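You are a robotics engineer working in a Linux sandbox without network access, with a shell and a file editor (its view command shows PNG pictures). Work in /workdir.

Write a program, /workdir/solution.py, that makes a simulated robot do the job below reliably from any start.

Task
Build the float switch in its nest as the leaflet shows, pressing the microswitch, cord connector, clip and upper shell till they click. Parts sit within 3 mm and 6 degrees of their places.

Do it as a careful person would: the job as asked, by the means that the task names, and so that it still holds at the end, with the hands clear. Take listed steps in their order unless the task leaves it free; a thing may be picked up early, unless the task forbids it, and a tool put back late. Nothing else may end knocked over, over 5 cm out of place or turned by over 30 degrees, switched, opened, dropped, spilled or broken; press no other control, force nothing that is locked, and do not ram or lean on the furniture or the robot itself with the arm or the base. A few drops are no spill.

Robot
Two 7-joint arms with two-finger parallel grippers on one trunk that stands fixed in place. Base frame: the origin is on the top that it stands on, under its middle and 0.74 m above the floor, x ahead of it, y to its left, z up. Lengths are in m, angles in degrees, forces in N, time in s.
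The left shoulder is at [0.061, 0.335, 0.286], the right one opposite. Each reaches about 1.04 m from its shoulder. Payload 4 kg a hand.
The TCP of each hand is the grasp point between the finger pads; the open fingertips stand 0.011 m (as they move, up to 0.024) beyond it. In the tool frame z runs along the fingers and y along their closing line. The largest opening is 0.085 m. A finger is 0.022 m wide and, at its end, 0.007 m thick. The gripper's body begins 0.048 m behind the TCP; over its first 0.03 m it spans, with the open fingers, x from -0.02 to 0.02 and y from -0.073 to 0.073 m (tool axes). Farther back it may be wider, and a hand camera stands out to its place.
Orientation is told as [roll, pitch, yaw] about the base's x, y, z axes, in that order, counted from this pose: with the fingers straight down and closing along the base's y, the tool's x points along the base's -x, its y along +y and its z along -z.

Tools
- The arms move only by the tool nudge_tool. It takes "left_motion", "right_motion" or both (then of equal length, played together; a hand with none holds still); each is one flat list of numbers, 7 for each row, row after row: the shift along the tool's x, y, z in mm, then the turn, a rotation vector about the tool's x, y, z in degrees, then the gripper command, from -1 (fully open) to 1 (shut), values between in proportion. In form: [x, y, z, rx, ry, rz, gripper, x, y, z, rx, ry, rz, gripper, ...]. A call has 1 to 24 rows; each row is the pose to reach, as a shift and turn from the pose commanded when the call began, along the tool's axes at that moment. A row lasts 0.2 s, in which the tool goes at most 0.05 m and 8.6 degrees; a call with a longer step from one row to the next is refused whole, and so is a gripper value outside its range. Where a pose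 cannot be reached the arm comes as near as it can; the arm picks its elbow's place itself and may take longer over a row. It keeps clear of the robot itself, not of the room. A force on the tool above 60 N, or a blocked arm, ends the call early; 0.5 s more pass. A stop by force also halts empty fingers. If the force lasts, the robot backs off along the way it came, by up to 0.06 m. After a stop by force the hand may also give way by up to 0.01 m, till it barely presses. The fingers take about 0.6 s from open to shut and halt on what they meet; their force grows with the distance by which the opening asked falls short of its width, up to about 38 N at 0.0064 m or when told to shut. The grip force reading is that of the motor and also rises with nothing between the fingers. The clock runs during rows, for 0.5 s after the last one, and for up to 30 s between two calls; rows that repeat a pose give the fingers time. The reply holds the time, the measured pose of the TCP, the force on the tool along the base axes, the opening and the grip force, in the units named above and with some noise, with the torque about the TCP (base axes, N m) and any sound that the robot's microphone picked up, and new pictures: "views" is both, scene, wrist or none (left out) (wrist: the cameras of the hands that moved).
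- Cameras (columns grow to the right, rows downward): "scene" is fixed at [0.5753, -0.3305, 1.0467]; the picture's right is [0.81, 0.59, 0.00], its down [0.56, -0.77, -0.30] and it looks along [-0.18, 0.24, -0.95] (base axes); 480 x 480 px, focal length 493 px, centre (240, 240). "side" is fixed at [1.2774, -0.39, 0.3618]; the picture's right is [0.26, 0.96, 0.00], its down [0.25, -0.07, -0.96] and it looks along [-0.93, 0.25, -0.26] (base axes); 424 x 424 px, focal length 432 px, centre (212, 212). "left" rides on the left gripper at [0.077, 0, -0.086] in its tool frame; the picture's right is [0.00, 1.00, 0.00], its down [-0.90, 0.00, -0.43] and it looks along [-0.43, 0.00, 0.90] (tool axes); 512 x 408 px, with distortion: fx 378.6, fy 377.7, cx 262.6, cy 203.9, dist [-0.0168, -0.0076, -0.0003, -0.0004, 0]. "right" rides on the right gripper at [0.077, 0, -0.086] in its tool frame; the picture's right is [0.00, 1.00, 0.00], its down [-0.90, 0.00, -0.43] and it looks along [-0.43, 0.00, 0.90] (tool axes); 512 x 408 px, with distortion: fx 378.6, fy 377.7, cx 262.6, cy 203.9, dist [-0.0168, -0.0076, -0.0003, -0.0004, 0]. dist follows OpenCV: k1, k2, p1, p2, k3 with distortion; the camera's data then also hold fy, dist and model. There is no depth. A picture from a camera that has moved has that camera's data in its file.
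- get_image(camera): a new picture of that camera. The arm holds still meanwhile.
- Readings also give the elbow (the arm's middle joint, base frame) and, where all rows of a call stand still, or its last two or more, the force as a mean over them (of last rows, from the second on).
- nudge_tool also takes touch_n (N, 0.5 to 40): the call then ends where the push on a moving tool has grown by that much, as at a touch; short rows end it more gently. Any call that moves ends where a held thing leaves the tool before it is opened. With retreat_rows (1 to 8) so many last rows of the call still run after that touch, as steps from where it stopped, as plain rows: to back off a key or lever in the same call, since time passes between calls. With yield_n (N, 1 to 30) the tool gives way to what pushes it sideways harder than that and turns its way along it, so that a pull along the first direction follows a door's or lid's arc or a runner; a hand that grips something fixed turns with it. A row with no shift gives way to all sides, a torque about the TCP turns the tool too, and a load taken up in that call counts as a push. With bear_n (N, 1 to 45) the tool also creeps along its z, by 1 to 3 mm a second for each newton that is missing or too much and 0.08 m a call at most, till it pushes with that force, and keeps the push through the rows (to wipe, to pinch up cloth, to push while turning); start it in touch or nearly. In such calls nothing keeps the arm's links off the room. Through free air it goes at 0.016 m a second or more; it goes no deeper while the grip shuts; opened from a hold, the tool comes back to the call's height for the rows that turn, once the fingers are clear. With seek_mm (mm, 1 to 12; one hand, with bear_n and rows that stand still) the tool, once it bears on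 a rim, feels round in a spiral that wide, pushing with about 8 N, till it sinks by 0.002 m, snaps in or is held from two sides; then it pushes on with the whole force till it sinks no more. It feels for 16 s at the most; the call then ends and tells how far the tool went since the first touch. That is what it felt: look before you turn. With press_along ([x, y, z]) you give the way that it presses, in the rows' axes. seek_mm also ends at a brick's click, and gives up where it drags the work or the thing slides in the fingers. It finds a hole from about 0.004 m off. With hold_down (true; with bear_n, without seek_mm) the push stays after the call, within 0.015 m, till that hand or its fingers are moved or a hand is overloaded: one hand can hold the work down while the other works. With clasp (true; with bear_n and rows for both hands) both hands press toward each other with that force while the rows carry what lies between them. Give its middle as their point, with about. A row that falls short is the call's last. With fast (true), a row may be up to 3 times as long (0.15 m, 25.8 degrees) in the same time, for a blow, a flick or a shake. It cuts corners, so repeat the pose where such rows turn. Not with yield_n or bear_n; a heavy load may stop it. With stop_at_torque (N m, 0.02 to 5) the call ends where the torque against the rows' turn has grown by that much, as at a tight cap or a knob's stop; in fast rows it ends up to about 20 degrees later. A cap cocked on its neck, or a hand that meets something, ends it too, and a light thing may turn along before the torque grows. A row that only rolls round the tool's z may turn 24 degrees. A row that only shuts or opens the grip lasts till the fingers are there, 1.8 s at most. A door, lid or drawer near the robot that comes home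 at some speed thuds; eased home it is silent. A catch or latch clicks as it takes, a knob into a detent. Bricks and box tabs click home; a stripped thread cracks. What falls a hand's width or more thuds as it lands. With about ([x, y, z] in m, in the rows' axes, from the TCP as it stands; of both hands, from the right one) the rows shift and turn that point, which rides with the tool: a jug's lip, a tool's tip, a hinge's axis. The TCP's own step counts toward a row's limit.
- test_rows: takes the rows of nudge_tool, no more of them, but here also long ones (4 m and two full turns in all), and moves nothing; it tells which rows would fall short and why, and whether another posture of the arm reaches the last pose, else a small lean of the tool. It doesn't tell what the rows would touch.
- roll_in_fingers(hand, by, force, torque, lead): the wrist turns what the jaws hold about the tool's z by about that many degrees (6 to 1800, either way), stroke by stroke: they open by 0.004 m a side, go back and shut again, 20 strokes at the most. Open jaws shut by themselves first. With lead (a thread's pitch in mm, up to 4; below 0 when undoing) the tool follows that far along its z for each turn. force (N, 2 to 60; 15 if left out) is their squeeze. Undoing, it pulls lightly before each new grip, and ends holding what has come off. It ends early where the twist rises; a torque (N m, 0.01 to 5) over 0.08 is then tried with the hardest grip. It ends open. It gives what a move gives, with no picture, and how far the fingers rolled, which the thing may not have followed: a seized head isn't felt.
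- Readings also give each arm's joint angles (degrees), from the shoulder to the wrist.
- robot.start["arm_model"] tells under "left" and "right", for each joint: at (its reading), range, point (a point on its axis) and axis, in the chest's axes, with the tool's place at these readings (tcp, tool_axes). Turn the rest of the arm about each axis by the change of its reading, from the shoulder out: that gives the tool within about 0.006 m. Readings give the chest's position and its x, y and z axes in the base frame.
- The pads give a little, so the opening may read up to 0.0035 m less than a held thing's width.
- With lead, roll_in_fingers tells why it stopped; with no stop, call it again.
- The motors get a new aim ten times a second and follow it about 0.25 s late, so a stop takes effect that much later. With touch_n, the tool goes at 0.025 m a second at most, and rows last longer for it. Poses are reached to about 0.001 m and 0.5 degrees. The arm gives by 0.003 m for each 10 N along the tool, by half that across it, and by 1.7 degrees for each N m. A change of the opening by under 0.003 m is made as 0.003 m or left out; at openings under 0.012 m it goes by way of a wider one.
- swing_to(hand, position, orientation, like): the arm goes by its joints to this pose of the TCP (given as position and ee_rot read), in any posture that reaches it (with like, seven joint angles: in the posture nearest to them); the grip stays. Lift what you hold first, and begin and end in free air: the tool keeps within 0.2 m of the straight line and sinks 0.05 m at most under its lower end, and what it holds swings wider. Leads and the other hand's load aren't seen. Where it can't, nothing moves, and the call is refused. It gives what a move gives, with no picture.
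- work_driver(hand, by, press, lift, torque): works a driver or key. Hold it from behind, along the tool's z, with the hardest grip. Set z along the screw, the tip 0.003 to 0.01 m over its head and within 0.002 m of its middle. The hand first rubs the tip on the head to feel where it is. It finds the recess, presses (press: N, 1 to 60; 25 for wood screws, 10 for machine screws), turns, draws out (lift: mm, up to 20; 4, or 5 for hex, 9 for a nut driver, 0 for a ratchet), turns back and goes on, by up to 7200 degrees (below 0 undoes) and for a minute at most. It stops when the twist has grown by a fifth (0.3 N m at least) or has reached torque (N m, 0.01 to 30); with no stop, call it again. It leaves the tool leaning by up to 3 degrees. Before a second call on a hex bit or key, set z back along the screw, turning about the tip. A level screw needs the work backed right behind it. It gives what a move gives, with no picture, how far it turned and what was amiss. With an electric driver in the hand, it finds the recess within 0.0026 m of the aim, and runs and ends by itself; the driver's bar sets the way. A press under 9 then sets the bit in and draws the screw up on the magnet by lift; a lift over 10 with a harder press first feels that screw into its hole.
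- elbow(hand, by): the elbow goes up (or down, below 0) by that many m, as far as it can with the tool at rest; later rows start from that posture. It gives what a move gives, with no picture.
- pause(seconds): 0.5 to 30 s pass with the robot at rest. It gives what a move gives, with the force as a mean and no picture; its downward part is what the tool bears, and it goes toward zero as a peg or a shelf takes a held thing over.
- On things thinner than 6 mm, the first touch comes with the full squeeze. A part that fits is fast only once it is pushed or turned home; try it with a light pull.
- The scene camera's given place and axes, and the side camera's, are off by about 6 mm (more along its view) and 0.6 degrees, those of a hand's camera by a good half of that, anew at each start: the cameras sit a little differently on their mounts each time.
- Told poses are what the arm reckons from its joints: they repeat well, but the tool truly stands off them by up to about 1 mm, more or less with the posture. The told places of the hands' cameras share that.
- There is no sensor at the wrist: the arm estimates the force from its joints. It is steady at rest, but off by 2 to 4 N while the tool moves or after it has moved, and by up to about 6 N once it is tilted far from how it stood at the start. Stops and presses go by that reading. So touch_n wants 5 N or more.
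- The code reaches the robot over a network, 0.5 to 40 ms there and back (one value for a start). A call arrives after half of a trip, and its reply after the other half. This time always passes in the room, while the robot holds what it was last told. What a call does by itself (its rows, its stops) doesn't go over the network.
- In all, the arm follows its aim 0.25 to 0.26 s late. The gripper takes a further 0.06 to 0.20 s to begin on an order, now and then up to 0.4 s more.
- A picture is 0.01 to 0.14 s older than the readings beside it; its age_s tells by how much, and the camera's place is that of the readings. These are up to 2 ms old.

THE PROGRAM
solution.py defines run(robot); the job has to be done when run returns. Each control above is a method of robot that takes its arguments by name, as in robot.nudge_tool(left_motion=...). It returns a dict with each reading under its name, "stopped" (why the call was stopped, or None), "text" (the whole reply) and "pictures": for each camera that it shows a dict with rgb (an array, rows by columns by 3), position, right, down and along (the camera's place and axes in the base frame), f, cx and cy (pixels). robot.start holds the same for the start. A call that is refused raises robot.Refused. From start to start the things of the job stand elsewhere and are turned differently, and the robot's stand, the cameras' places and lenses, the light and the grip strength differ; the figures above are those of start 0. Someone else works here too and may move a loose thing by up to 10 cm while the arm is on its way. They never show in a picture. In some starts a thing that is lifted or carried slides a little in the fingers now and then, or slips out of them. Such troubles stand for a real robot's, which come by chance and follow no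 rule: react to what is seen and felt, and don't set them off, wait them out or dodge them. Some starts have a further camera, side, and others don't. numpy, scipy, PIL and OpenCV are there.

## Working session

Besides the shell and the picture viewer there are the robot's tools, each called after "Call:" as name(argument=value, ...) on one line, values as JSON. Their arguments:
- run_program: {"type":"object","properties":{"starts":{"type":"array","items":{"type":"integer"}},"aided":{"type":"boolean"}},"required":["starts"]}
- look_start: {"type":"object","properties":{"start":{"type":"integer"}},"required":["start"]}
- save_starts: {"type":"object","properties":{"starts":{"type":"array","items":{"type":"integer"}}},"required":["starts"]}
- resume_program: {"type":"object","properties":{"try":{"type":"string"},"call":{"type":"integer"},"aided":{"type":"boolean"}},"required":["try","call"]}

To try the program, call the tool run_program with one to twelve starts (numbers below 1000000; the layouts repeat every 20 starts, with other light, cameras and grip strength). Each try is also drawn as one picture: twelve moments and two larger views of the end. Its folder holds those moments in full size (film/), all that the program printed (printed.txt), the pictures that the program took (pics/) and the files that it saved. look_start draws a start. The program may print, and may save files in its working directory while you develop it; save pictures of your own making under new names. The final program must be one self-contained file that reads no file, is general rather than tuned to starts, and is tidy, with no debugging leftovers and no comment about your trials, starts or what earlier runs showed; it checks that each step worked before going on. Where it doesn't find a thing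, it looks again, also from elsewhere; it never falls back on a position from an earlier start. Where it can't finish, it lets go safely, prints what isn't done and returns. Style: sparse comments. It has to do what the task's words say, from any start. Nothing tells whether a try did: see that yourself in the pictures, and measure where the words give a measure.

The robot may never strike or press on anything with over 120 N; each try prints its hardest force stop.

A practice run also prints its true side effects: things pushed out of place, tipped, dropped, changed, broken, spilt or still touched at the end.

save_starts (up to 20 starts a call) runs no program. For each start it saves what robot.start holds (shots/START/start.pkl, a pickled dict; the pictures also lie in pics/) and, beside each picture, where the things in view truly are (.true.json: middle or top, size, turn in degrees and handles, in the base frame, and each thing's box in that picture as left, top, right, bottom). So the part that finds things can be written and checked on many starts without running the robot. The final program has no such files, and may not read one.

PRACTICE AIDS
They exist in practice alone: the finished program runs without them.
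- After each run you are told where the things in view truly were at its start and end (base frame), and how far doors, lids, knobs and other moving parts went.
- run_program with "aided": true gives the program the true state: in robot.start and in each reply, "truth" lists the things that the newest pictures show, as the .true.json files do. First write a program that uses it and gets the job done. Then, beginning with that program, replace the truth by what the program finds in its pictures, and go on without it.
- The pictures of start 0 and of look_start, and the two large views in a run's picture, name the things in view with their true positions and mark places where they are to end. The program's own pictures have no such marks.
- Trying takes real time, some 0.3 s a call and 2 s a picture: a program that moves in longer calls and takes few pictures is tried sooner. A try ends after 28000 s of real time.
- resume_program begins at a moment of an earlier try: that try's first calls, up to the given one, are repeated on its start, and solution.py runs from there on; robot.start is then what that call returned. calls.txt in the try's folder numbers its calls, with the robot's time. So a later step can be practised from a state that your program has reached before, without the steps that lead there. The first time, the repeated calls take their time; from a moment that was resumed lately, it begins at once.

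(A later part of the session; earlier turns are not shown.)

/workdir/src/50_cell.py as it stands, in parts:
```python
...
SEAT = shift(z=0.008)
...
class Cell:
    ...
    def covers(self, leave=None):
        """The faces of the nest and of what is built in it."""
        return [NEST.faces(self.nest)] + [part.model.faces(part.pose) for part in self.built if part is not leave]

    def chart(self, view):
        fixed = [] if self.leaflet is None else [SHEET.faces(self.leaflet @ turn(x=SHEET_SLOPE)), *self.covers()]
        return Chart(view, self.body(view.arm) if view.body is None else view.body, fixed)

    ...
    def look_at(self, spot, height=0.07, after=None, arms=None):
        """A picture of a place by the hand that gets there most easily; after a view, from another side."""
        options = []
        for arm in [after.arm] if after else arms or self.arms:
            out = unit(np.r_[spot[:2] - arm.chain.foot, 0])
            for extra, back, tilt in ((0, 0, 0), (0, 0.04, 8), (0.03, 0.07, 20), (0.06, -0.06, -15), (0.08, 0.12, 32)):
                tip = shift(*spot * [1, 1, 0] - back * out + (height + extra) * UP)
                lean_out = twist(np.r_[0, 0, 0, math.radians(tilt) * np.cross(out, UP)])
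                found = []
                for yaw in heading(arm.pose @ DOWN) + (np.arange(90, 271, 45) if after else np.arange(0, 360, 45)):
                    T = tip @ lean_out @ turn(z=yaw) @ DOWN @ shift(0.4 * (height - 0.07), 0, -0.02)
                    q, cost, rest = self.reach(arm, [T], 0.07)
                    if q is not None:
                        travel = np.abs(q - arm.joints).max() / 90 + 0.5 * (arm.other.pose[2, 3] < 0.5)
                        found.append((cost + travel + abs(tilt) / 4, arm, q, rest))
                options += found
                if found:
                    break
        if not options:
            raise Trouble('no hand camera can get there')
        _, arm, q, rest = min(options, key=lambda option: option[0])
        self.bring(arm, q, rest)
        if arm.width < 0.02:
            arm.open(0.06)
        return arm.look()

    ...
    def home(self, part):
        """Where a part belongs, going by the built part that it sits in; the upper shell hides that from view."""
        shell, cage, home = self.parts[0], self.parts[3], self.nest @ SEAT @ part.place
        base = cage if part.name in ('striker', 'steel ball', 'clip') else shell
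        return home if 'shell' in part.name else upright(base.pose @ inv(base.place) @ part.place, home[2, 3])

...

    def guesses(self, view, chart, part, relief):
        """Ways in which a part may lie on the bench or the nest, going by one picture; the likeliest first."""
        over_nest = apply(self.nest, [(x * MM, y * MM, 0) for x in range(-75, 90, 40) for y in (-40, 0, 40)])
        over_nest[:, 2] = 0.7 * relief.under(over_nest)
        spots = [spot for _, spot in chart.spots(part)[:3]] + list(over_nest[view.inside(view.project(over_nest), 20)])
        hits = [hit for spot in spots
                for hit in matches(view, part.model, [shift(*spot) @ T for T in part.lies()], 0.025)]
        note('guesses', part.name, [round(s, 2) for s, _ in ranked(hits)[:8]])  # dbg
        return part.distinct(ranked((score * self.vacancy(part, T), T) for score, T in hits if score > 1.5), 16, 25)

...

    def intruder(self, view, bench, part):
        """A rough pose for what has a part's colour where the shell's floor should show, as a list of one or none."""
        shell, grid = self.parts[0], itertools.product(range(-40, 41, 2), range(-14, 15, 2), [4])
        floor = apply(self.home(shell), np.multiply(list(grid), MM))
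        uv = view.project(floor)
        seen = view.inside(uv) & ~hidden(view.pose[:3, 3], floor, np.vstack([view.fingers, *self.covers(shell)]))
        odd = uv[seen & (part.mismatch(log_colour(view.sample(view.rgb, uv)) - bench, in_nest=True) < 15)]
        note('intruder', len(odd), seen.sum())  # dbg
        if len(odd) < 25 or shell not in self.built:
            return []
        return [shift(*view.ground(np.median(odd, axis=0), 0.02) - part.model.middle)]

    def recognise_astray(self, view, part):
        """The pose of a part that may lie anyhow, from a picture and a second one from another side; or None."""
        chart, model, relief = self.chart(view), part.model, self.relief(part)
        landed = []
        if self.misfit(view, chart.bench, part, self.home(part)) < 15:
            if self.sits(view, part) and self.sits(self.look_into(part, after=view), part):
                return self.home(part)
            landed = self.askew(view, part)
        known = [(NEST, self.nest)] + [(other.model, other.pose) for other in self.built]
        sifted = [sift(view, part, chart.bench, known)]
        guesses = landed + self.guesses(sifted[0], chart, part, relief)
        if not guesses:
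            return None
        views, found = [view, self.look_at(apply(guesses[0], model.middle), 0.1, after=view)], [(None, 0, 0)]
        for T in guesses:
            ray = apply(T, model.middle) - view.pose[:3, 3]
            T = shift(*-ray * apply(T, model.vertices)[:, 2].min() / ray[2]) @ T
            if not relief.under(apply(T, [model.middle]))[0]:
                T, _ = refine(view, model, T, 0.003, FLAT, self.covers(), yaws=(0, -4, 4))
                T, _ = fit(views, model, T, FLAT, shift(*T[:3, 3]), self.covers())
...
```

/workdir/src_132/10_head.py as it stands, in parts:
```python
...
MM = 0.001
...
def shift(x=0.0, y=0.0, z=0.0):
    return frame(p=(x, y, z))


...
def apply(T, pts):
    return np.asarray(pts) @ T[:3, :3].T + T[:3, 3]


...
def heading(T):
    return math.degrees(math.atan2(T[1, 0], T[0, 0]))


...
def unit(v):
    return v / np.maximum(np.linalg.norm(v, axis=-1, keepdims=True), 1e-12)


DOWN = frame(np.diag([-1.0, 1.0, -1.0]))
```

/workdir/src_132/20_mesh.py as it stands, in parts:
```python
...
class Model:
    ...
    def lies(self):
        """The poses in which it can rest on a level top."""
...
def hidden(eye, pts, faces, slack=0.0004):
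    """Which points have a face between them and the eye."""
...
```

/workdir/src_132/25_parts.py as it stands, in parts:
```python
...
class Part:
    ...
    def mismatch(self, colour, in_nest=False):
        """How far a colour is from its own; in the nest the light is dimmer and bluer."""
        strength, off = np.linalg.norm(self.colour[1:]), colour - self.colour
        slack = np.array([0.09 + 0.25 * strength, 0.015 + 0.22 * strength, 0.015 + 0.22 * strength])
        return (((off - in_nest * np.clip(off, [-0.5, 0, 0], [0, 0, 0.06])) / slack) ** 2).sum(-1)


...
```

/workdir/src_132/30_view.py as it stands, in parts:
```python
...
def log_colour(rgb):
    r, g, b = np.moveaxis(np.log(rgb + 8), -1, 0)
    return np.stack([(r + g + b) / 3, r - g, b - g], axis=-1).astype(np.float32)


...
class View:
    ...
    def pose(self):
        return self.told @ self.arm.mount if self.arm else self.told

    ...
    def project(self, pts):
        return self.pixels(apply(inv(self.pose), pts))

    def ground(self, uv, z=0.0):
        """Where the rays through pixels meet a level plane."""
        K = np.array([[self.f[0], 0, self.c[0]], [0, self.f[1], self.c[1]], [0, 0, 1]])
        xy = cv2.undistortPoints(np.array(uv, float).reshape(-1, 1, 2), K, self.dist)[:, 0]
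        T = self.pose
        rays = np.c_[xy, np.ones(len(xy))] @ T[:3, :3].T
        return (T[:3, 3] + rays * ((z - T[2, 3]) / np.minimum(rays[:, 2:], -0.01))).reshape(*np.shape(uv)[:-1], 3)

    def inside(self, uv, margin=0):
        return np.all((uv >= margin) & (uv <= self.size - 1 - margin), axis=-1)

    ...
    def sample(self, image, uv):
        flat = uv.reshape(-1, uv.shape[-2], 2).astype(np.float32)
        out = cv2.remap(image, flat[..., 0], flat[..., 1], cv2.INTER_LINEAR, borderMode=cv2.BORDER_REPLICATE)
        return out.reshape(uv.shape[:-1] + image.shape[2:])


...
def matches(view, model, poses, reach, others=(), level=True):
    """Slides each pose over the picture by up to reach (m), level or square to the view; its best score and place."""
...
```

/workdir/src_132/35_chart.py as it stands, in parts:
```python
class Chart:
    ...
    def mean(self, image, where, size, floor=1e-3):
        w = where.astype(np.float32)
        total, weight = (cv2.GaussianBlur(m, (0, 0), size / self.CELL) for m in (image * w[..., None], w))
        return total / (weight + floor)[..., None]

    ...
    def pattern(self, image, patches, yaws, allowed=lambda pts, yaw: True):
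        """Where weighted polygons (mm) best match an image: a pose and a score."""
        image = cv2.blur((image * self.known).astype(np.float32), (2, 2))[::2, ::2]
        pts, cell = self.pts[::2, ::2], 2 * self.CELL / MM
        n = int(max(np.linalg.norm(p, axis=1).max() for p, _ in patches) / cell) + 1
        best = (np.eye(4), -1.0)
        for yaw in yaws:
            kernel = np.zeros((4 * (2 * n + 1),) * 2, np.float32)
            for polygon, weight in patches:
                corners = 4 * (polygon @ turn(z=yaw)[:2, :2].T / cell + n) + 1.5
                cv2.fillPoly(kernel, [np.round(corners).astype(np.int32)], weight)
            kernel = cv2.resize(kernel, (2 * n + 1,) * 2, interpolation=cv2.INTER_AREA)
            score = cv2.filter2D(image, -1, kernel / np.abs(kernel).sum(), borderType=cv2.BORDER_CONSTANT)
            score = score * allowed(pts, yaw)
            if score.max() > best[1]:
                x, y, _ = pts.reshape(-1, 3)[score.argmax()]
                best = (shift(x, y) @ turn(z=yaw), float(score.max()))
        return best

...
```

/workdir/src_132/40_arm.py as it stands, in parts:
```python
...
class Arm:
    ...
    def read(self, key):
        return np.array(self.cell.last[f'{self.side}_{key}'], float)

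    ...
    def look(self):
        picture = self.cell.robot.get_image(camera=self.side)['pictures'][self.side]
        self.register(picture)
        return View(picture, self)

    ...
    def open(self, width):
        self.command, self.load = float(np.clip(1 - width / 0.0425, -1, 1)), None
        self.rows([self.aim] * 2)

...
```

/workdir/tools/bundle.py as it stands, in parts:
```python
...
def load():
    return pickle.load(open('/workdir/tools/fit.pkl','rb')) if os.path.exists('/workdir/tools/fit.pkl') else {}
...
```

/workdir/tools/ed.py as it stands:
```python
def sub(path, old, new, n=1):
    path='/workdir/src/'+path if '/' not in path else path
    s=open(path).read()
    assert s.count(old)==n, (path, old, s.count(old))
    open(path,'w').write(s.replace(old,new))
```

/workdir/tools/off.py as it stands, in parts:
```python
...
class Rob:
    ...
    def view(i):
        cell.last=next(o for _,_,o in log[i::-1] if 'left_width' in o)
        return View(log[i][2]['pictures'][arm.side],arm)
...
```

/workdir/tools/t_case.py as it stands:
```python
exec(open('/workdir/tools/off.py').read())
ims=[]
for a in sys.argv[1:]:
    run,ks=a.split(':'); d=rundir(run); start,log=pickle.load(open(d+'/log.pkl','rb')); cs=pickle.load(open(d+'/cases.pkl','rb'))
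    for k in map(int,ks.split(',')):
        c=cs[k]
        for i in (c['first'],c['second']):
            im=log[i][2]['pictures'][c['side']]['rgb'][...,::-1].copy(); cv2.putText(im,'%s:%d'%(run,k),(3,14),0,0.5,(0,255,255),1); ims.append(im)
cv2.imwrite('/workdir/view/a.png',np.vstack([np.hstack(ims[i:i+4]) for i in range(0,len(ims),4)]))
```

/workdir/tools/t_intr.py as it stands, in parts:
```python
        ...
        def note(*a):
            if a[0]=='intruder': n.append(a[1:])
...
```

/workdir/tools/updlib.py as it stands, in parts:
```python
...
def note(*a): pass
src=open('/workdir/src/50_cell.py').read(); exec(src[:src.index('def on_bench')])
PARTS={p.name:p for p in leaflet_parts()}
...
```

```bash
cd /workdir && python3 - <<'EOF'
exec(open('tools/ed.py').read())
sub('50_cell.py', """        shell, grid = self.parts[0], itertools.product(range(-40, 41, 2), range(-14, 15, 2), [4])
        floor = apply(self.home(shell), np.multiply(list(grid), MM))
        uv = view.project(floor)
        seen = view.inside(uv) & ~hidden(view.pose[:3, 3], floor, np.vstack([view.fingers, *self.covers(shell)]))
        odd = uv[seen & (part.mismatch(log_colour(view.sample(view.rgb, uv)) - bench, in_nest=True) < 15)]
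        note('intruder', len(odd), seen.sum())  # dbg
        if len(odd) < 25 or shell not in self.built:
            return []
        return [shift(*view.ground(np.median(odd, axis=0), 0.02) - part.model.middle)]
""", """        shell, grid = self.parts[0], np.mgrid[-40:41:2, -14:15:2, 4:5].T * MM
        floor = apply(self.home(shell), grid.reshape(-1, 3))
        uv = view.project(floor)
        seen = view.inside(uv) & ~hidden(view.pose[:3, 3], floor, np.vstack([view.fingers, *self.covers(shell)]))
        alike = seen & (part.mismatch(log_colour(view.sample(view.rgb, uv)) - bench, in_nest=True) < 15)
        patch = uv[ndimage.binary_opening(alike.reshape(grid.shape[1:3]), np.ones((3, 3))).ravel()]
        note('intruder', len(patch), seen.sum())  # dbg
        if len(patch) < 20 or shell not in self.built:
            return []
        return [shift(*view.ground(patch.mean(0), 0.02) - part.model.middle)]
""")
EOF
python3 tools/t_intr.py; python3 - <<'EOF'
import pickle,collections
R=pickle.load(open('/workdir/view/intr.pkl','rb'))
print([r for r in R if not r[1] and r[4]>=0])
print([(r[0],r[2],float(r[4])) for r in R if r[1] and r[4]>=10])
EOF
python3 tools/t_case.py 042_start63:14 141_start396:12
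```

```text
lower shell inside 0 fires 0 near 0 old found 0 | outside 0 fires 0 max n []
microswitch inside 150 fires 112 near 111 old found 47 | outside 53 fires 0 max n [0, 0, 0, 0, 0]
cord connector inside 0 fires 0 near 0 old found 0 | outside 47 fires 3 max n [18, 19, 20, 29, 36]
ball cage inside 26 fires 26 near 26 old found 15 | outside 31 fires 1 max n [0, 0, 0, 0, 63]
striker inside 40 fires 0 near 0 old found 13 | outside 23 fires 0 max n [0, 0, 0, 0, 0]
steel ball inside 18 fires 2 near 0 old found 17 | outside 7 fires 0 max n [0, 0, 0, 0, 0]
clip inside 18 fires 7 near 0 old found 5 | outside 16 fires 0 max n [0, 0, 0, 0, 0]
upper shell inside 2 fires 0 near 0 old found 2 | outside 16 fires 0 max n [0, 0, 0, 0, 0]
[('cord connector', np.False_, 36, np.int64(421), np.float64(17.3), True, '042_start108', 22), ('cord connector', np.False_, 29, np.int64(431), np.float64(16.3), True, '042_start85', 6), ('ball cage', np.False_, 63, np.int64(453), np.float64(23.7), True, '141_start390', 7), ('cord connector', np.False_, 20, np.int64(192), np.float64(106.7), True, '141_start396', 12)]
[('steel ball', 30, 52.2), ('steel ball', 24, 51.4), ('microswitch', 36, 10.2), ('microswitch', 24, 15.3), ('microswitch', 27, 10.0), ('clip', 25, 22.2), ('clip', 28, 21.7), ('clip', 31, 23.3), ('clip', 30, 22.7), ('clip', 32, 22.7), ('clip', 31, 23.3), ('clip', 30, 22.3)]
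```

View /workdir/view/a.png

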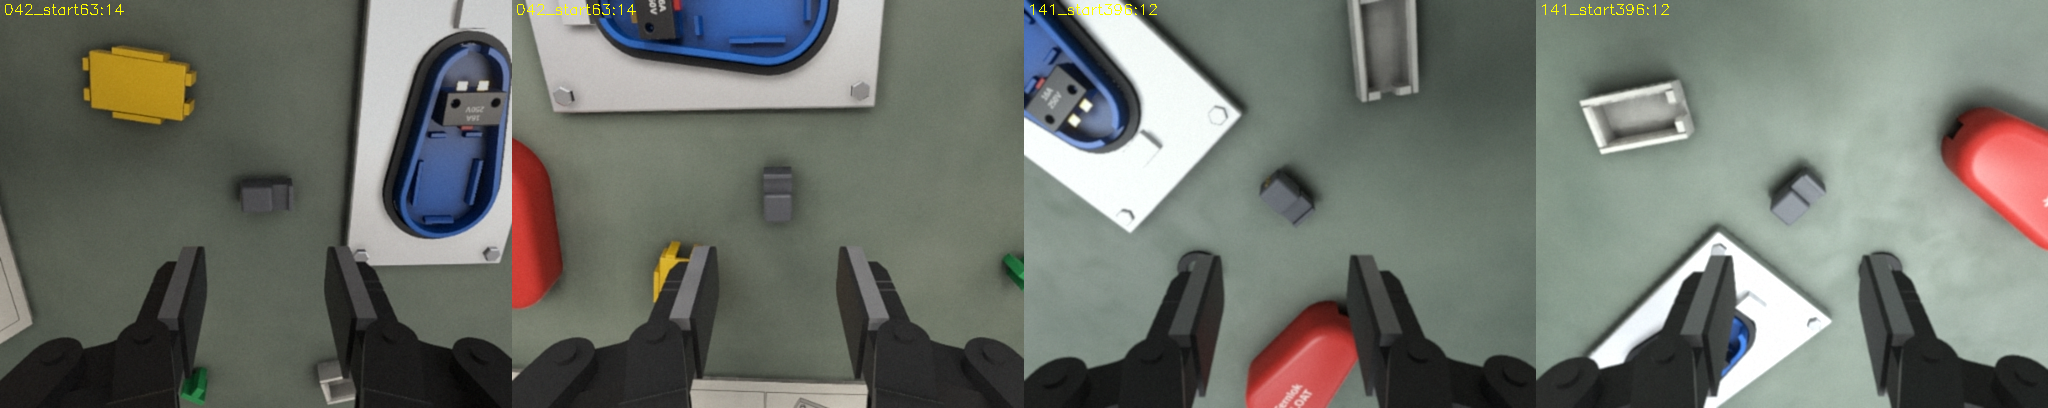

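```bash
cd /workdir && python3 - <<'EOF'
exec(open('tools/ed.py').read())
sub('50_cell.py', """        shell, grid = self.parts[0], np.mgrid[-40:41:2, -14:15:2, 4:5].T * MM
        floor = apply(self.home(shell), grid.reshape(-1, 3))
        uv = view.project(floor)
        seen = view.inside(uv) & ~hidden(view.pose[:3, 3], floor, np.vstack([view.fingers, *self.covers(shell)]))
""", """        grid = np.mgrid[-40:41:2, -14:15:2, 10:11].T * MM
        floor = apply(self.nest @ SEAT, grid.reshape(-1, 3))
        uv = view.project(floor)
        seen = view.inside(uv) & ~hidden(view.pose[:3, 3], floor, np.vstack([view.fingers, *self.covers()]))
""")
sub('50_cell.py', """        if len(patch) < 20 or shell not in self.built:
""", """        if len(patch) < 20 or part not in self.parts[1:4]:
""")
sub('50_cell.py', """        guesses = landed + self.guesses(sifted[0], chart, part, relief)
""", """        guesses = landed + self.intruder(view, chart.bench, part) + self.guesses(sifted[0], chart, part, relief)
""")
sub('50_cell.py', """        if arm.width < 0.02:
            arm.open(0.06)
        return arm.look()""", """        if arm.width < 0.05:
            arm.open(0.065)
        return arm.look()""")
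EOF
python3 tools/t_intr.py; python3 - <<'EOF'
import pickle,collections
R=pickle.load(open('/workdir/view/intr.pkl','rb'))
print([r for r in R if not r[1] and r[4]>=0])
print([(r[0],r[2],float(r[4])) for r in R if r[1] and r[4]>=10])
EOF
python3 tools/cases.py 141_start394:0,1,5,10,14 141_start392:1,2,3,4,6,14 141_start397:0,2,3,4,12 042_start108:1,2,3,6,8 042_start63:2,4 042_start69:2 042_start85:2 141_start391:9,10,11,14,17,23,24,28,31 141_start396:14,17,21,22 141_start390:7 042_start108:22 042_start85:6 q
```

```text
lower shell inside 0 fires 0 near 0 old found 0 | outside 0 fires 0 max n []
microswitch inside 150 fires 111 near 111 old found 47 | outside 53 fires 0 max n [0, 0, 0, 0, 0]
cord connector inside 0 fires 0 near 0 old found 0 | outside 47 fires 2 max n [15, 17, 18, 24, 26]
ball cage inside 26 fires 26 near 26 old found 15 | outside 31 fires 1 max n [0, 0, 0, 0, 35]
striker inside 40 fires 0 near 0 old found 13 | outside 23 fires 0 max n [0, 0, 0, 0, 0]
steel ball inside 18 fires 0 near 0 old found 17 | outside 7 fires 0 max n [0, 20, 24, 30, 90]
clip inside 18 fires 0 near 0 old found 5 | outside 16 fires 0 max n [0, 0, 0, 0, 0]
upper shell inside 2 fires 0 near 0 old found 2 | outside 16 fires 0 max n [0, 0, 0, 0, 0]
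[('cord connector', np.False_, 24, np.int64(437), np.float64(18.8), True, '042_start108', 22), ('ball cage', np.False_, 35, np.int64(423), np.float64(24.7), True, '141_start390', 7), ('cord connector', np.False_, 26, np.int64(151), np.float64(106.5), True, '141_start396', 12)]
[('microswitch', 33, 10.8)]
141_start394:0 microswitch visible z22 OK  err [-1.1 -0.4  1.4] lean 93/98 yaw 95/129 14s
141_start394:1 microswitch visible z22 OK  err [-1.8  0.4  1.4] lean 96/98 yaw 118/129 19s
141_start394:5 microswitch visible z22 None 18s
141_start394:10 microswitch visible z22 None 18s
141_start394:14 microswitch visible z22 None 18s
141_start392:1 microswitch visible z19 OK  err [ 0.4 -1.7  1.4] lean 22/23 yaw -84/-84 14s
141_start392:2 microswitch visible z19 None 18s
141_start392:3 microswitch visible z19 OK  err [-0.4 -0.8 -1.2] lean 20/23 yaw -84/-84 13s
141_start392:4 microswitch visible z19 None 17s
141_start392:6 microswitch visible z19 OK  err [-0.8 -2.6  2.1] lean 151/23 yaw -77/-84 16s
141_start392:14 microswitch visible z19 OK  err [-0.2  1.4  6.3] lean 64/23 yaw -80/-84 18s
141_start397:0 microswitch visible z21 OK  err [-2.  -3.1  0.5] lean 108/90 yaw 56/-14 19s
141_start397:2 microswitch visible z21 OK  err [-0.9 -2.6  4. ] lean 69/90 yaw -26/-14 19s
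141_start397:3 microswitch visible z21 None 15s
141_start397:4 microswitch visible z21 OK  err [-0.7  1.3 -2.9] lean 80/90 yaw 74/-14 11s
141_start397:12 microswitch visible z21 OK  err [-2.9 -3.1 -1.6] lean 76/90 yaw -132/-14 20s
042_start108:1 microswitch visible z21 None 20s
042_start108:2 microswitch visible z21 None 20s
042_start108:3 microswitch visible z21 OK  err [ 0.3 -0.5  2. ] lean 90/90 yaw -43/134 18s
042_start108:6 microswitch visible z21 None 19s
042_start108:8 microswitch visible z21 OK  err [-0.1 -1.2  2.2] lean 85/90 yaw 67/134 17s
042_start63:2 microswitch visible z22 OK  err [ 1.9 -1.9 -1.8] lean 102/19 yaw -40/81 18s
042_start63:4 microswitch visible z22 None 18s
042_start69:2 microswitch visible z21 OK  err [-1.2 -0.5 -2. ] lean 167/167 yaw -142/-142 13s
042_start85:2 microswitch visible z25 None 21s
141_start391:9 ball cage visible z27 OK  err [4.2 2.3 1.2] lean 159/157 yaw -171/0 33s
141_start391:10 ball cage visible z27 OK  err [ 1.1  0.4 -0.8] lean 155/157 yaw 180/0 22s
141_start391:11 ball cage visible z27 OK  err [ 1.4 -0.4  0.1] lean 153/157 yaw -180/0 33s
141_start391:14 ball cage visible z27 None 39s
141_start391:17 ball cage visible z27 OK  err [ 0.2  2.5 -2.9] lean 173/157 yaw -180/0 24s
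141_start391:23 ball cage visible z27 OK  err [-0.6  2.7 -2.9] lean 165/157 yaw 179/0 23s
141_start391:24 ball cage visible z27 OK  err [1.2 1.5 1.2] lean 156/157 yaw -0/0 20s
141_start391:28 ball cage visible z27 OK  err [ 1.5  0.  -1.1] lean 156/157 yaw -179/0 27s
141_start391:31 ball cage absent z27 BAD err [ 2.8  7.2 10.9] lean 87/157 yaw 1/0 28s
141_start396:14 ball cage visible z26 None 27s
141_start396:17 ball cage visible z26 None 33s
141_start396:21 ball cage absent z26 OK  err [ 0.6 -1.8  1.7] lean 155/91 yaw 11/10 20s
141_start396:22 ball cage visible z26 BAD err [ 1.6  0.6 13.8] lean 109/91 yaw -172/10 24s
141_start390:7 ball cage visible z25 OK  err [ 0.4 -0.2 -1.2] lean 25/26 yaw -2/-1 13s
042_start108:22 cord connector visible z23 OK  err [-0.6  0.  -1.3] lean 0/0 yaw -0/2 2s
042_start85:6 cord connector visible z23 OK  err [ 0.   1.2 -1.8] lean 0/0 yaw -45/-46 2s
```

```bash
cd /workdir && python3 - <<'EOF'
exec(open('tools/ed.py').read())
s=open('src/50_cell.py').read()
a=s.index("    def intruder(self, view, bench, part):"); b=s.index("    def recognise_astray(self, view, part):")
s=s[:a]+s[b:]
open('src/50_cell.py','w').write(s)
sub('50_cell.py', "landed + self.intruder(view, chart.bench, part) + self.guesses(", "landed + self.guesses(")
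sub('50_cell.py', """    def guesses(self, view, chart, part, relief):
""", """    def intruder(self, view, bench, part):
        \"\"\"A fair score and a rough pose for what has a part's colour in the open shell, as a list of one or none.\"\"\"
        grid = np.mgrid[-40:41:2, -14:15:2, 10:11].T * MM
        pts = apply(self.nest @ SEAT, grid.reshape(-1, 3))
        uv = view.project(pts)
        seen = view.inside(uv) & ~hidden(view.pose[:3, 3], pts, np.vstack([view.fingers, *self.covers()]))
        alike = seen & (part.mismatch(log_colour(view.sample(view.rgb, uv)) - bench, in_nest=True) < 15)
        patch = uv[ndimage.binary_opening(alike.reshape(grid.shape[1:3]), np.ones((3, 3))).ravel()]
        note('intruder', len(patch), seen.sum())  # dbg
        if len(patch) < 20 or part not in self.parts[1:4]:
            return []
        return [(4.2, shift(*view.ground(patch.mean(0), 0.02) - part.model.middle))]

    def guesses(self, view, chart, part, relief):
""")
sub('50_cell.py', """        hits = [hit for spot in spots
                for hit in matches(view, part.model, [shift(*spot) @ T for T in part.lies()], 0.025)]
""", """        hits = self.intruder(view, chart.bench, part)
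        for spot in spots:
            hits += matches(view, part.model, [shift(*spot) @ T for T in part.lies()], 0.025)
""")
EOF
python3 tools/cases.py 141_start394:0,1 141_start392:1,3,6 141_start397:0,2,4,12 042_start108:3,8 042_start63:2,3,5,13,14 042_start69:2,3 141_start391:9,10,11,17,23 141_start396:12,14,17,21,22,23 141_start390:7 042_start108:22 042_start85:6 136_start402:0 137_start402:0 138_start380:0,1,5 q
```

```text
141_start394:0 microswitch visible z22 OK  err [-1.1 -0.4  1.4] lean 93/98 yaw 95/129 12s
141_start394:1 microswitch visible z22 OK  err [-1.8  0.4  1.4] lean 96/98 yaw 118/129 17s
141_start392:1 microswitch visible z19 OK  err [ 0.4 -1.7  1.4] lean 22/23 yaw -84/-84 13s
141_start392:3 microswitch visible z19 OK  err [-0.4 -0.8 -1.2] lean 20/23 yaw -84/-84 12s
141_start392:6 microswitch visible z19 OK  err [-0.8 -2.6  2.1] lean 151/23 yaw -77/-84 15s
141_start397:0 microswitch visible z21 OK  err [-2.  -3.1  0.5] lean 108/90 yaw 56/-14 18s
141_start397:2 microswitch visible z21 OK  err [-0.9 -2.6  4. ] lean 69/90 yaw -26/-14 18s
141_start397:4 microswitch visible z21 OK  err [-0.7  1.3 -2.9] lean 80/90 yaw 74/-14 10s
141_start397:12 microswitch visible z21 OK  err [-2.9 -3.1 -1.6] lean 76/90 yaw -132/-14 20s
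042_start108:3 microswitch visible z21 OK  err [ 0.3 -0.5  2. ] lean 90/90 yaw -43/134 18s
042_start108:8 microswitch visible z21 OK  err [-0.1 -1.2  2.2] lean 85/90 yaw 67/134 17s
042_start63:2 microswitch visible z22 OK  err [ 1.9 -1.9 -1.8] lean 102/19 yaw -40/81 18s
042_start63:3 microswitch visible z22 OK  err [2.1 4.2 2.7] lean 148/19 yaw 87/81 19s
042_start63:5 microswitch visible z22 OK  err [ 0.8  2.7 -1.2] lean 19/19 yaw 81/81 12s
042_start63:13 cord connector visible z8 OK  err [ 1.8  1.6 -0.2] lean 0/180 yaw 180/-180 8s
042_start63:14 cord connector visible z8 OK  err [-0.2 -0.2 -0.4] lean 90/90 yaw 90/90 7s
042_start69:2 microswitch visible z21 OK  err [-1.2 -0.5 -2. ] lean 167/167 yaw -142/-142 13s
042_start69:3 microswitch visible z21 OK  err [-2.5 -1.1 -3.5] lean 173/167 yaw -144/-142 18s
141_start391:9 ball cage visible z27 OK  err [4.2 2.3 1.2] lean 159/157 yaw -171/0 31s
141_start391:10 ball cage visible z27 OK  err [ 1.1  0.4 -0.8] lean 155/157 yaw 180/0 21s
141_start391:11 ball cage visible z27 OK  err [ 1.4 -0.4  0.1] lean 153/157 yaw -180/0 20s
141_start391:17 ball cage visible z27 None 21s
141_start391:23 ball cage visible z27 OK  err [-0.4  1.8 -1.4] lean 161/157 yaw 179/0 13s
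141_start396:12 cord connector visible z8 OK  err [-0.1 -0.7 -0.7] lean 90/90 yaw -179/180 6s
141_start396:14 ball cage visible z26 None 32s
141_start396:17 ball cage visible z26 None 33s
141_start396:21 ball cage absent z26 OK  err [ 0.6 -1.8  1.7] lean 155/91 yaw 11/10 12s
141_start396:22 ball cage visible z26 OK  err [-0.6 -0.5 -1.3] lean 89/91 yaw 10/10 27s
141_start396:23 ball cage visible z26 OK  err [1.5 0.4 1.6] lean 85/91 yaw 14/10 29s
141_start390:7 ball cage visible z25 OK  err [ 0.7  0.7 -0.9] lean 30/26 yaw -3/-1 20s
042_start108:22 cord connector visible z23 OK  err [-0.6  0.  -1.3] lean 0/0 yaw -0/2 1s
042_start85:6 cord connector visible z23 OK  err [ 0.   1.2 -1.8] lean 0/0 yaw -45/-46 1s
136_start402:0 microswitch visible z20 OK  err [-1.3  1.4 -0.9] lean 172/168 yaw 124/124 13s
137_start402:0 microswitch visible z17 OK  err [-1.4  1.2 -1.1] lean 174/180 yaw 120/120 13s
138_start380:0 microswitch visible z17 OK  err [-0.   2.8  0. ] lean 4/0 yaw 88/89 13s
138_start380:1 microswitch visible z20 OK  err [-0.2  3.5 -0.8] lean 7/5 yaw 88/88 13s
138_start380:5 microswitch visible z17 OK  err [ 0.4 -1.8 -0.3] lean 3/0 yaw -85/-85 12s
```

```bash
cd /workdir && awk '/TEST DROP of the clip/{f=1} f' runs/141_start395/notes.txt | grep -vE "^in hand|^nest moved|^guesses|took" | cut -c1-200 | head -40; python3 tools/t_case.py 141_start395:14,15,16,17
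```

```text
TROUBLE Trouble('TEST DROP of the clip') 1103.5 527
===== clip 1103.5 527
built clip (0.8 -0.2 -0.6 | 0.0 -1.2 -0.2) 0.455 TRUE c(-12.6 15.3 30.2) yaw 179 tilt 68 z [0.018, 0.059]
built clip (-0.2 -0.3 -0.3 | -0.1 0.2 -0.0) 0.152 TRUE c(-12.7 15.3 30.1) yaw 179 tilt 68 z [0.018, 0.059]
askew (5.9 2.5 3.1 | 0.6 10.7 0.4) 0.505
astray clip score 12.715 share 0.453 [ 207.6 -206.3   34.6] yaw -44.587 lean 11.113 TRUE c(216.0 -195.0 38.0) yaw 134.0 tilt 68 z [0.018, 0.059]
grasp (0, 0) False left width 0.033 lie 0.0
track (210.8 -206.9 27.0 | 0.9 11.3 -44.8) 0.367
track (209.9 -204.5 26.9 | 1.4 11.4 -44.7) 0.302
   [nudge_tool t=1149.0] stopped in row 1 (left hand): the force on the tool passed its limit at 60 N (the readings are from after the stop); the commanded pose is now the measured one
TROUBLE Trouble('stopped in row 1 (left hand): the force on the tool passed its limit at 60 N (the readings are from after the stop); the commanded pose is now the measured one') 1149.0 543
===== clip 1149.0 543
built clip (0.3 -0.1 0.2 | 0.5 1.1 -0.1) 0.177 TRUE c(-13.9 9.7 27.0) yaw 175 tilt 37 z [0.015, 0.055]
askew (4.3 -0.4 4.0 | -9.4 20.0 -0.9) 0.367
astray clip score 2.972 share 0.187 [ 225.  -202.1   26.5] yaw -97.626 lean 87.085 TRUE c(211.0 -198.0 35.0) yaw 130.0 tilt 37 z [0.015, 0.055]
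built clip (-0.1 -0.2 -0.1 | 0.1 -0.3 -0.1) 0.161 TRUE c(-13.3 8.4 27.3) yaw 175 tilt 37 z [0.015, 0.055]
askew (1.2 9.7 4.7 | 19.8 20.1 -9.9) 0.333
astray clip score 3.264 share 0.206 [ 190.8 -204.6   40.8] yaw 99.598 lean 95.345 TRUE c(211.0 -198.0 35.0) yaw 130.0 tilt 37 z [0.015, 0.055]
built clip (-0.1 -0.1 -0.3 | 0.1 1.1 0.4) 0.166 TRUE c(-12.8 8.2 27.1) yaw 175 tilt 37 z [0.015, 0.055]
askew (5.7 9.0 3.7 | 21.4 -0.0 -0.1) 0.331
astray clip score 0 share 0 TRUE c(211.0 -198.0 35.0) yaw 130.0 tilt 37 z [0.015, 0.055]
TROUBLE Trouble('the clip is nowhere to be seen') 1299.0 596
===== clip 1299.0 596
built clip (-0.5 -0.0 -0.3 | 0.0 0.6 0.4) 0.182 TRUE c(-12.9 8.4 27.0) yaw 175 tilt 37 z [0.015, 0.055]
askew (2.6 6.5 4.4 | -0.1 10.0 -9.2) 0.367
astray clip score 0 share 0 TRUE c(211.0 -198.0 35.0) yaw 130.0 tilt 37 z [0.015, 0.055]
built clip (0.0 -0.1 -0.1 | -0.3 0.2 0.1) 0.162 TRUE c(-12.9 8.6 27.4) yaw 175 tilt 37 z [0.015, 0.055]
askew (2.8 9.2 3.5 | 19.2 10.3 -1.0) 0.363
astray clip score 0 share 0 TRUE c(211.0 -198.0 35.0) yaw 130.0 tilt 37 z [0.015, 0.055]
built clip (-0.0 0.1 0.3 | -0.1 1.1 0.6) 0.165 TRUE c(-13.1 8.1 27.3) yaw 175 tilt 37 z [0.015, 0.055]
askew (1.1 8.7 3.1 | 20.1 18.1 -8.4) 0.322
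astray clip score 4.443 share 0.235 [ 208.2 -198.2   32.1] yaw 159.217 lean 31.26 TRUE c(211.0 -198.0 35.0) yaw 130.0 tilt 37 z [0.015, 0.055]
TROUBLE Trouble('the clip is nowhere to be seen') 1475.2 645
===== clip 1475.2 645
built clip (-0.3 0.0 0.0 | -0.6 0.6 0.0) 0.174 TRUE c(-13.1 8.2 27.2) yaw 175 tilt 37 z [0.015, 0.055]
askew (3.6 9.0 3.9 | 19.6 8.7 -8.6) 0.343
astray clip score 0 share 0 TRUE c(211.0 -198.0 35.0) yaw 130.0 tilt 37 z [0.015, 0.055]
built clip (0.3 0.3 0.6 | -0.2 0.2 -0.4) 0.158 TRUE c(-13.2 8.2 27.2) yaw 175 tilt 37 z [0.015, 0.055]
askew (1.0 9.3 4.4 | 19.9 19.2 -9.3) 0.385
astray clip score 0 share 0 TRUE c(211.0 -198.0 35.0) yaw 130.0 tilt 37 z [0.015, 0.055]
```

View /workdir/view/a.png

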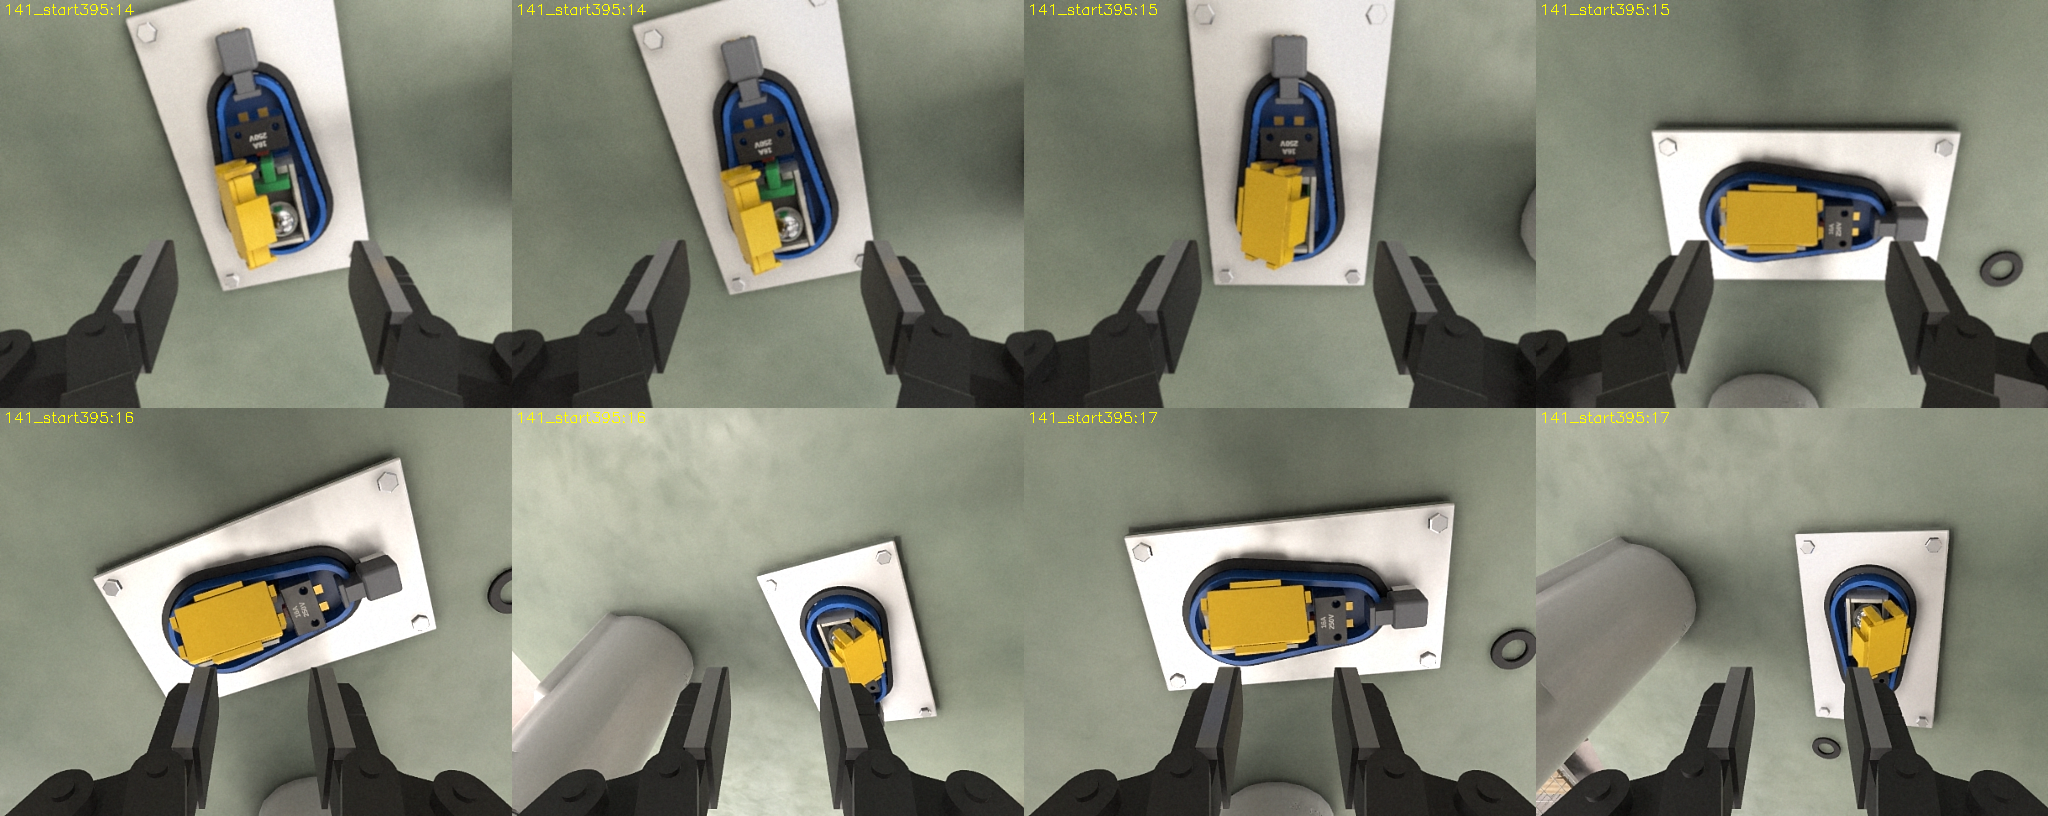

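```bash
cd /workdir && cp -r src src_141 && python3 - <<'EOF'
exec(open('tools/ed.py').read())
sub('50_cell.py', """                for yaw in heading(arm.pose @ DOWN) + (np.arange(90, 271, 45) if after else np.arange(0, 360, 45)):
""", """                for yaw in yaws:
""")
sub('50_cell.py', """            out = unit(np.r_[spot[:2] - arm.chain.foot, 0])
""", """            out = unit(np.r_[spot[:2] - arm.chain.foot, 0])
            yaws = heading((after.tool if after else arm.pose) @ DOWN) + np.arange(0, 360, 45)[2:7 if after else None]
""".replace("np.arange(0, 360, 45)[2:7 if after else None]", "np.array(ASIDE if after else AROUND)").replace("np.array(ASIDE if after else AROUND)", "45 * (np.r_[2:7] if after else np.r_[0:8])"))
import pickle
R=pickle.load(open('/workdir/view/intr.pkl','rb'))
import collections
for n in ('clip','striker','upper shell'):
    by=collections.defaultdict(list)
    for r in R:
        if r[0]==n and r[1]: by[r[6]].append(str(r[7]))
    print(n,' '.join(k+':'+','.join(v[:7]) for k,v in by.items()))
EOF
grep -n "yaws = heading" src/50_cell.py | awk '{print length($0)}'
```

```text
clip 042_start108:26,27 042_start63:21 141_start391:50 141_start395:14,15,16,17,18,19,20 141_start397:33
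striker 042_start108:24 042_start63:17 042_start69:10,11,12,13,14,15,16 042_start85:10,11,12,13,14,15,16 079_start183:0 106_start161:0 141_start393:13 141_start395:9,10,11 141_start396:26,27,28,29,30,31,32
upper shell 042_start108:29 042_start63:23
119
```

```bash
cd /workdir && ls && wc -l src/*.py && diff -r src src_141; diff -r src src_132 | head -200
```

```text
cache
pics
runs
shots
solution.py
src
src_009
src_014
src_020
src_022
src_025
src_030
src_036
src_037
src_038
src_039
src_040
src_041
src_042
src_043
src_046
src_056
src_064
src_065
src_087
src_097
src_101
src_105
src_122
src_123
src_126
src_132
src_141
start0
tools
view
    82 src/10_head.py
   143 src/20_mesh.py
   175 src/25_parts.py
   288 src/30_view.py
    96 src/35_chart.py
   354 src/40_arm.py
   453 src/50_cell.py
   474 src/60_build.py
  2065 total
diff -r src/50_cell.py src_141/50_cell.py
128d127
<             yaws = heading((after.tool if after else arm.pose) @ DOWN) + 45 * (np.r_[2:7] if after else np.r_[0:8])
133c132
<                 for yaw in yaws:
---
>                 for yaw in heading(arm.pose @ DOWN) + (np.arange(90, 271, 45) if after else np.arange(0, 360, 45)):
diff -r src/50_cell.py src_132/50_cell.py
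128d127
<             yaws = heading((after.tool if after else arm.pose) @ DOWN) + 45 * (np.r_[2:7] if after else np.r_[0:8])
133c132
<                 for yaw in yaws:
---
>                 for yaw in heading(arm.pose @ DOWN) + (np.arange(90, 271, 45) if after else np.arange(0, 360, 45)):
146,147c145,146
<         if arm.width < 0.05:
<             arm.open(0.065)
---
>         if arm.width < 0.02:
>             arm.open(0.06)
357,369d355
<     def intruder(self, view, bench, part):
<         """A fair score and a rough pose for what has a part's colour in the open shell, as a list of one or none."""
<         grid = np.mgrid[-40:41:2, -14:15:2, 10:11].T * MM
<         pts = apply(self.nest @ SEAT, grid.reshape(-1, 3))
<         uv = view.project(pts)
<         seen = view.inside(uv) & ~hidden(view.pose[:3, 3], pts, np.vstack([view.fingers, *self.covers()]))
<         alike = seen & (part.mismatch(log_colour(view.sample(view.rgb, uv)) - bench, in_nest=True) < 15)
<         patch = uv[ndimage.binary_opening(alike.reshape(grid.shape[1:3]), np.ones((3, 3))).ravel()]
<         note('intruder', len(patch), seen.sum())  # dbg
<         if len(patch) < 20 or part not in self.parts[1:4]:
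<             return []
<         return [(4.2, shift(*view.ground(patch.mean(0), 0.02) - part.model.middle))]
< 
375,377c361,362
<         hits = self.intruder(view, chart.bench, part)
<         for spot in spots:
<             hits += matches(view, part.model, [shift(*spot) @ T for T in part.lies()], 0.025)
---
>         hits = [hit for spot in spots
>                 for hit in matches(view, part.model, [shift(*spot) @ T for T in part.lies()], 0.025)]
diff -r src/60_build.py src_132/60_build.py
9d8
< BAY = (-0.015, 0, 0)
74,78c73
<     groups = [(ways, tilt) for tilt in TILTS]
<     if part.small and apply(pose, part.model.vertices)[:, 2].min() > 0.003:
<         # Between the shell's walls there may be room only for a grip across the corners.
<         groups.append(([(turn(z=yaw)[:3, 1] @ pose[:3, :3], sky) for yaw in range(0, 180, 10)], (0, 0)))
<     for ways, tilt in groups:
---
>     for tilt in TILTS:
145c140
<             if not part.round:
---
>             if body[:, 2].min() < 0.003 and not part.round:
151,154c146
<         """Shifts that take a part to the middle of the shell's bay, or over free bench away from the robot's feet."""
<         inward = apply(self.cell.nest, BAY) - part.spot
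<         if len(self.cell.built) == 1 and np.linalg.norm(inward) < 0.018:
<             yield inward * [1, 1, 0]
---
>         """Shifts over free bench that take a part away from the robot's feet, toward the nest if they can."""
166d157
<         low = 0.002 if body[:, 2].min() < 0.003 else top - 0.002
174c165
<                      for share, z in ((1, cell.headroom()), (0, top + 0.008), (0, low), (1, low))]
---
>                      for share, z in ((1, cell.headroom()), (0, top + 0.008), (0, 0.002), (1, 0.002))]
```

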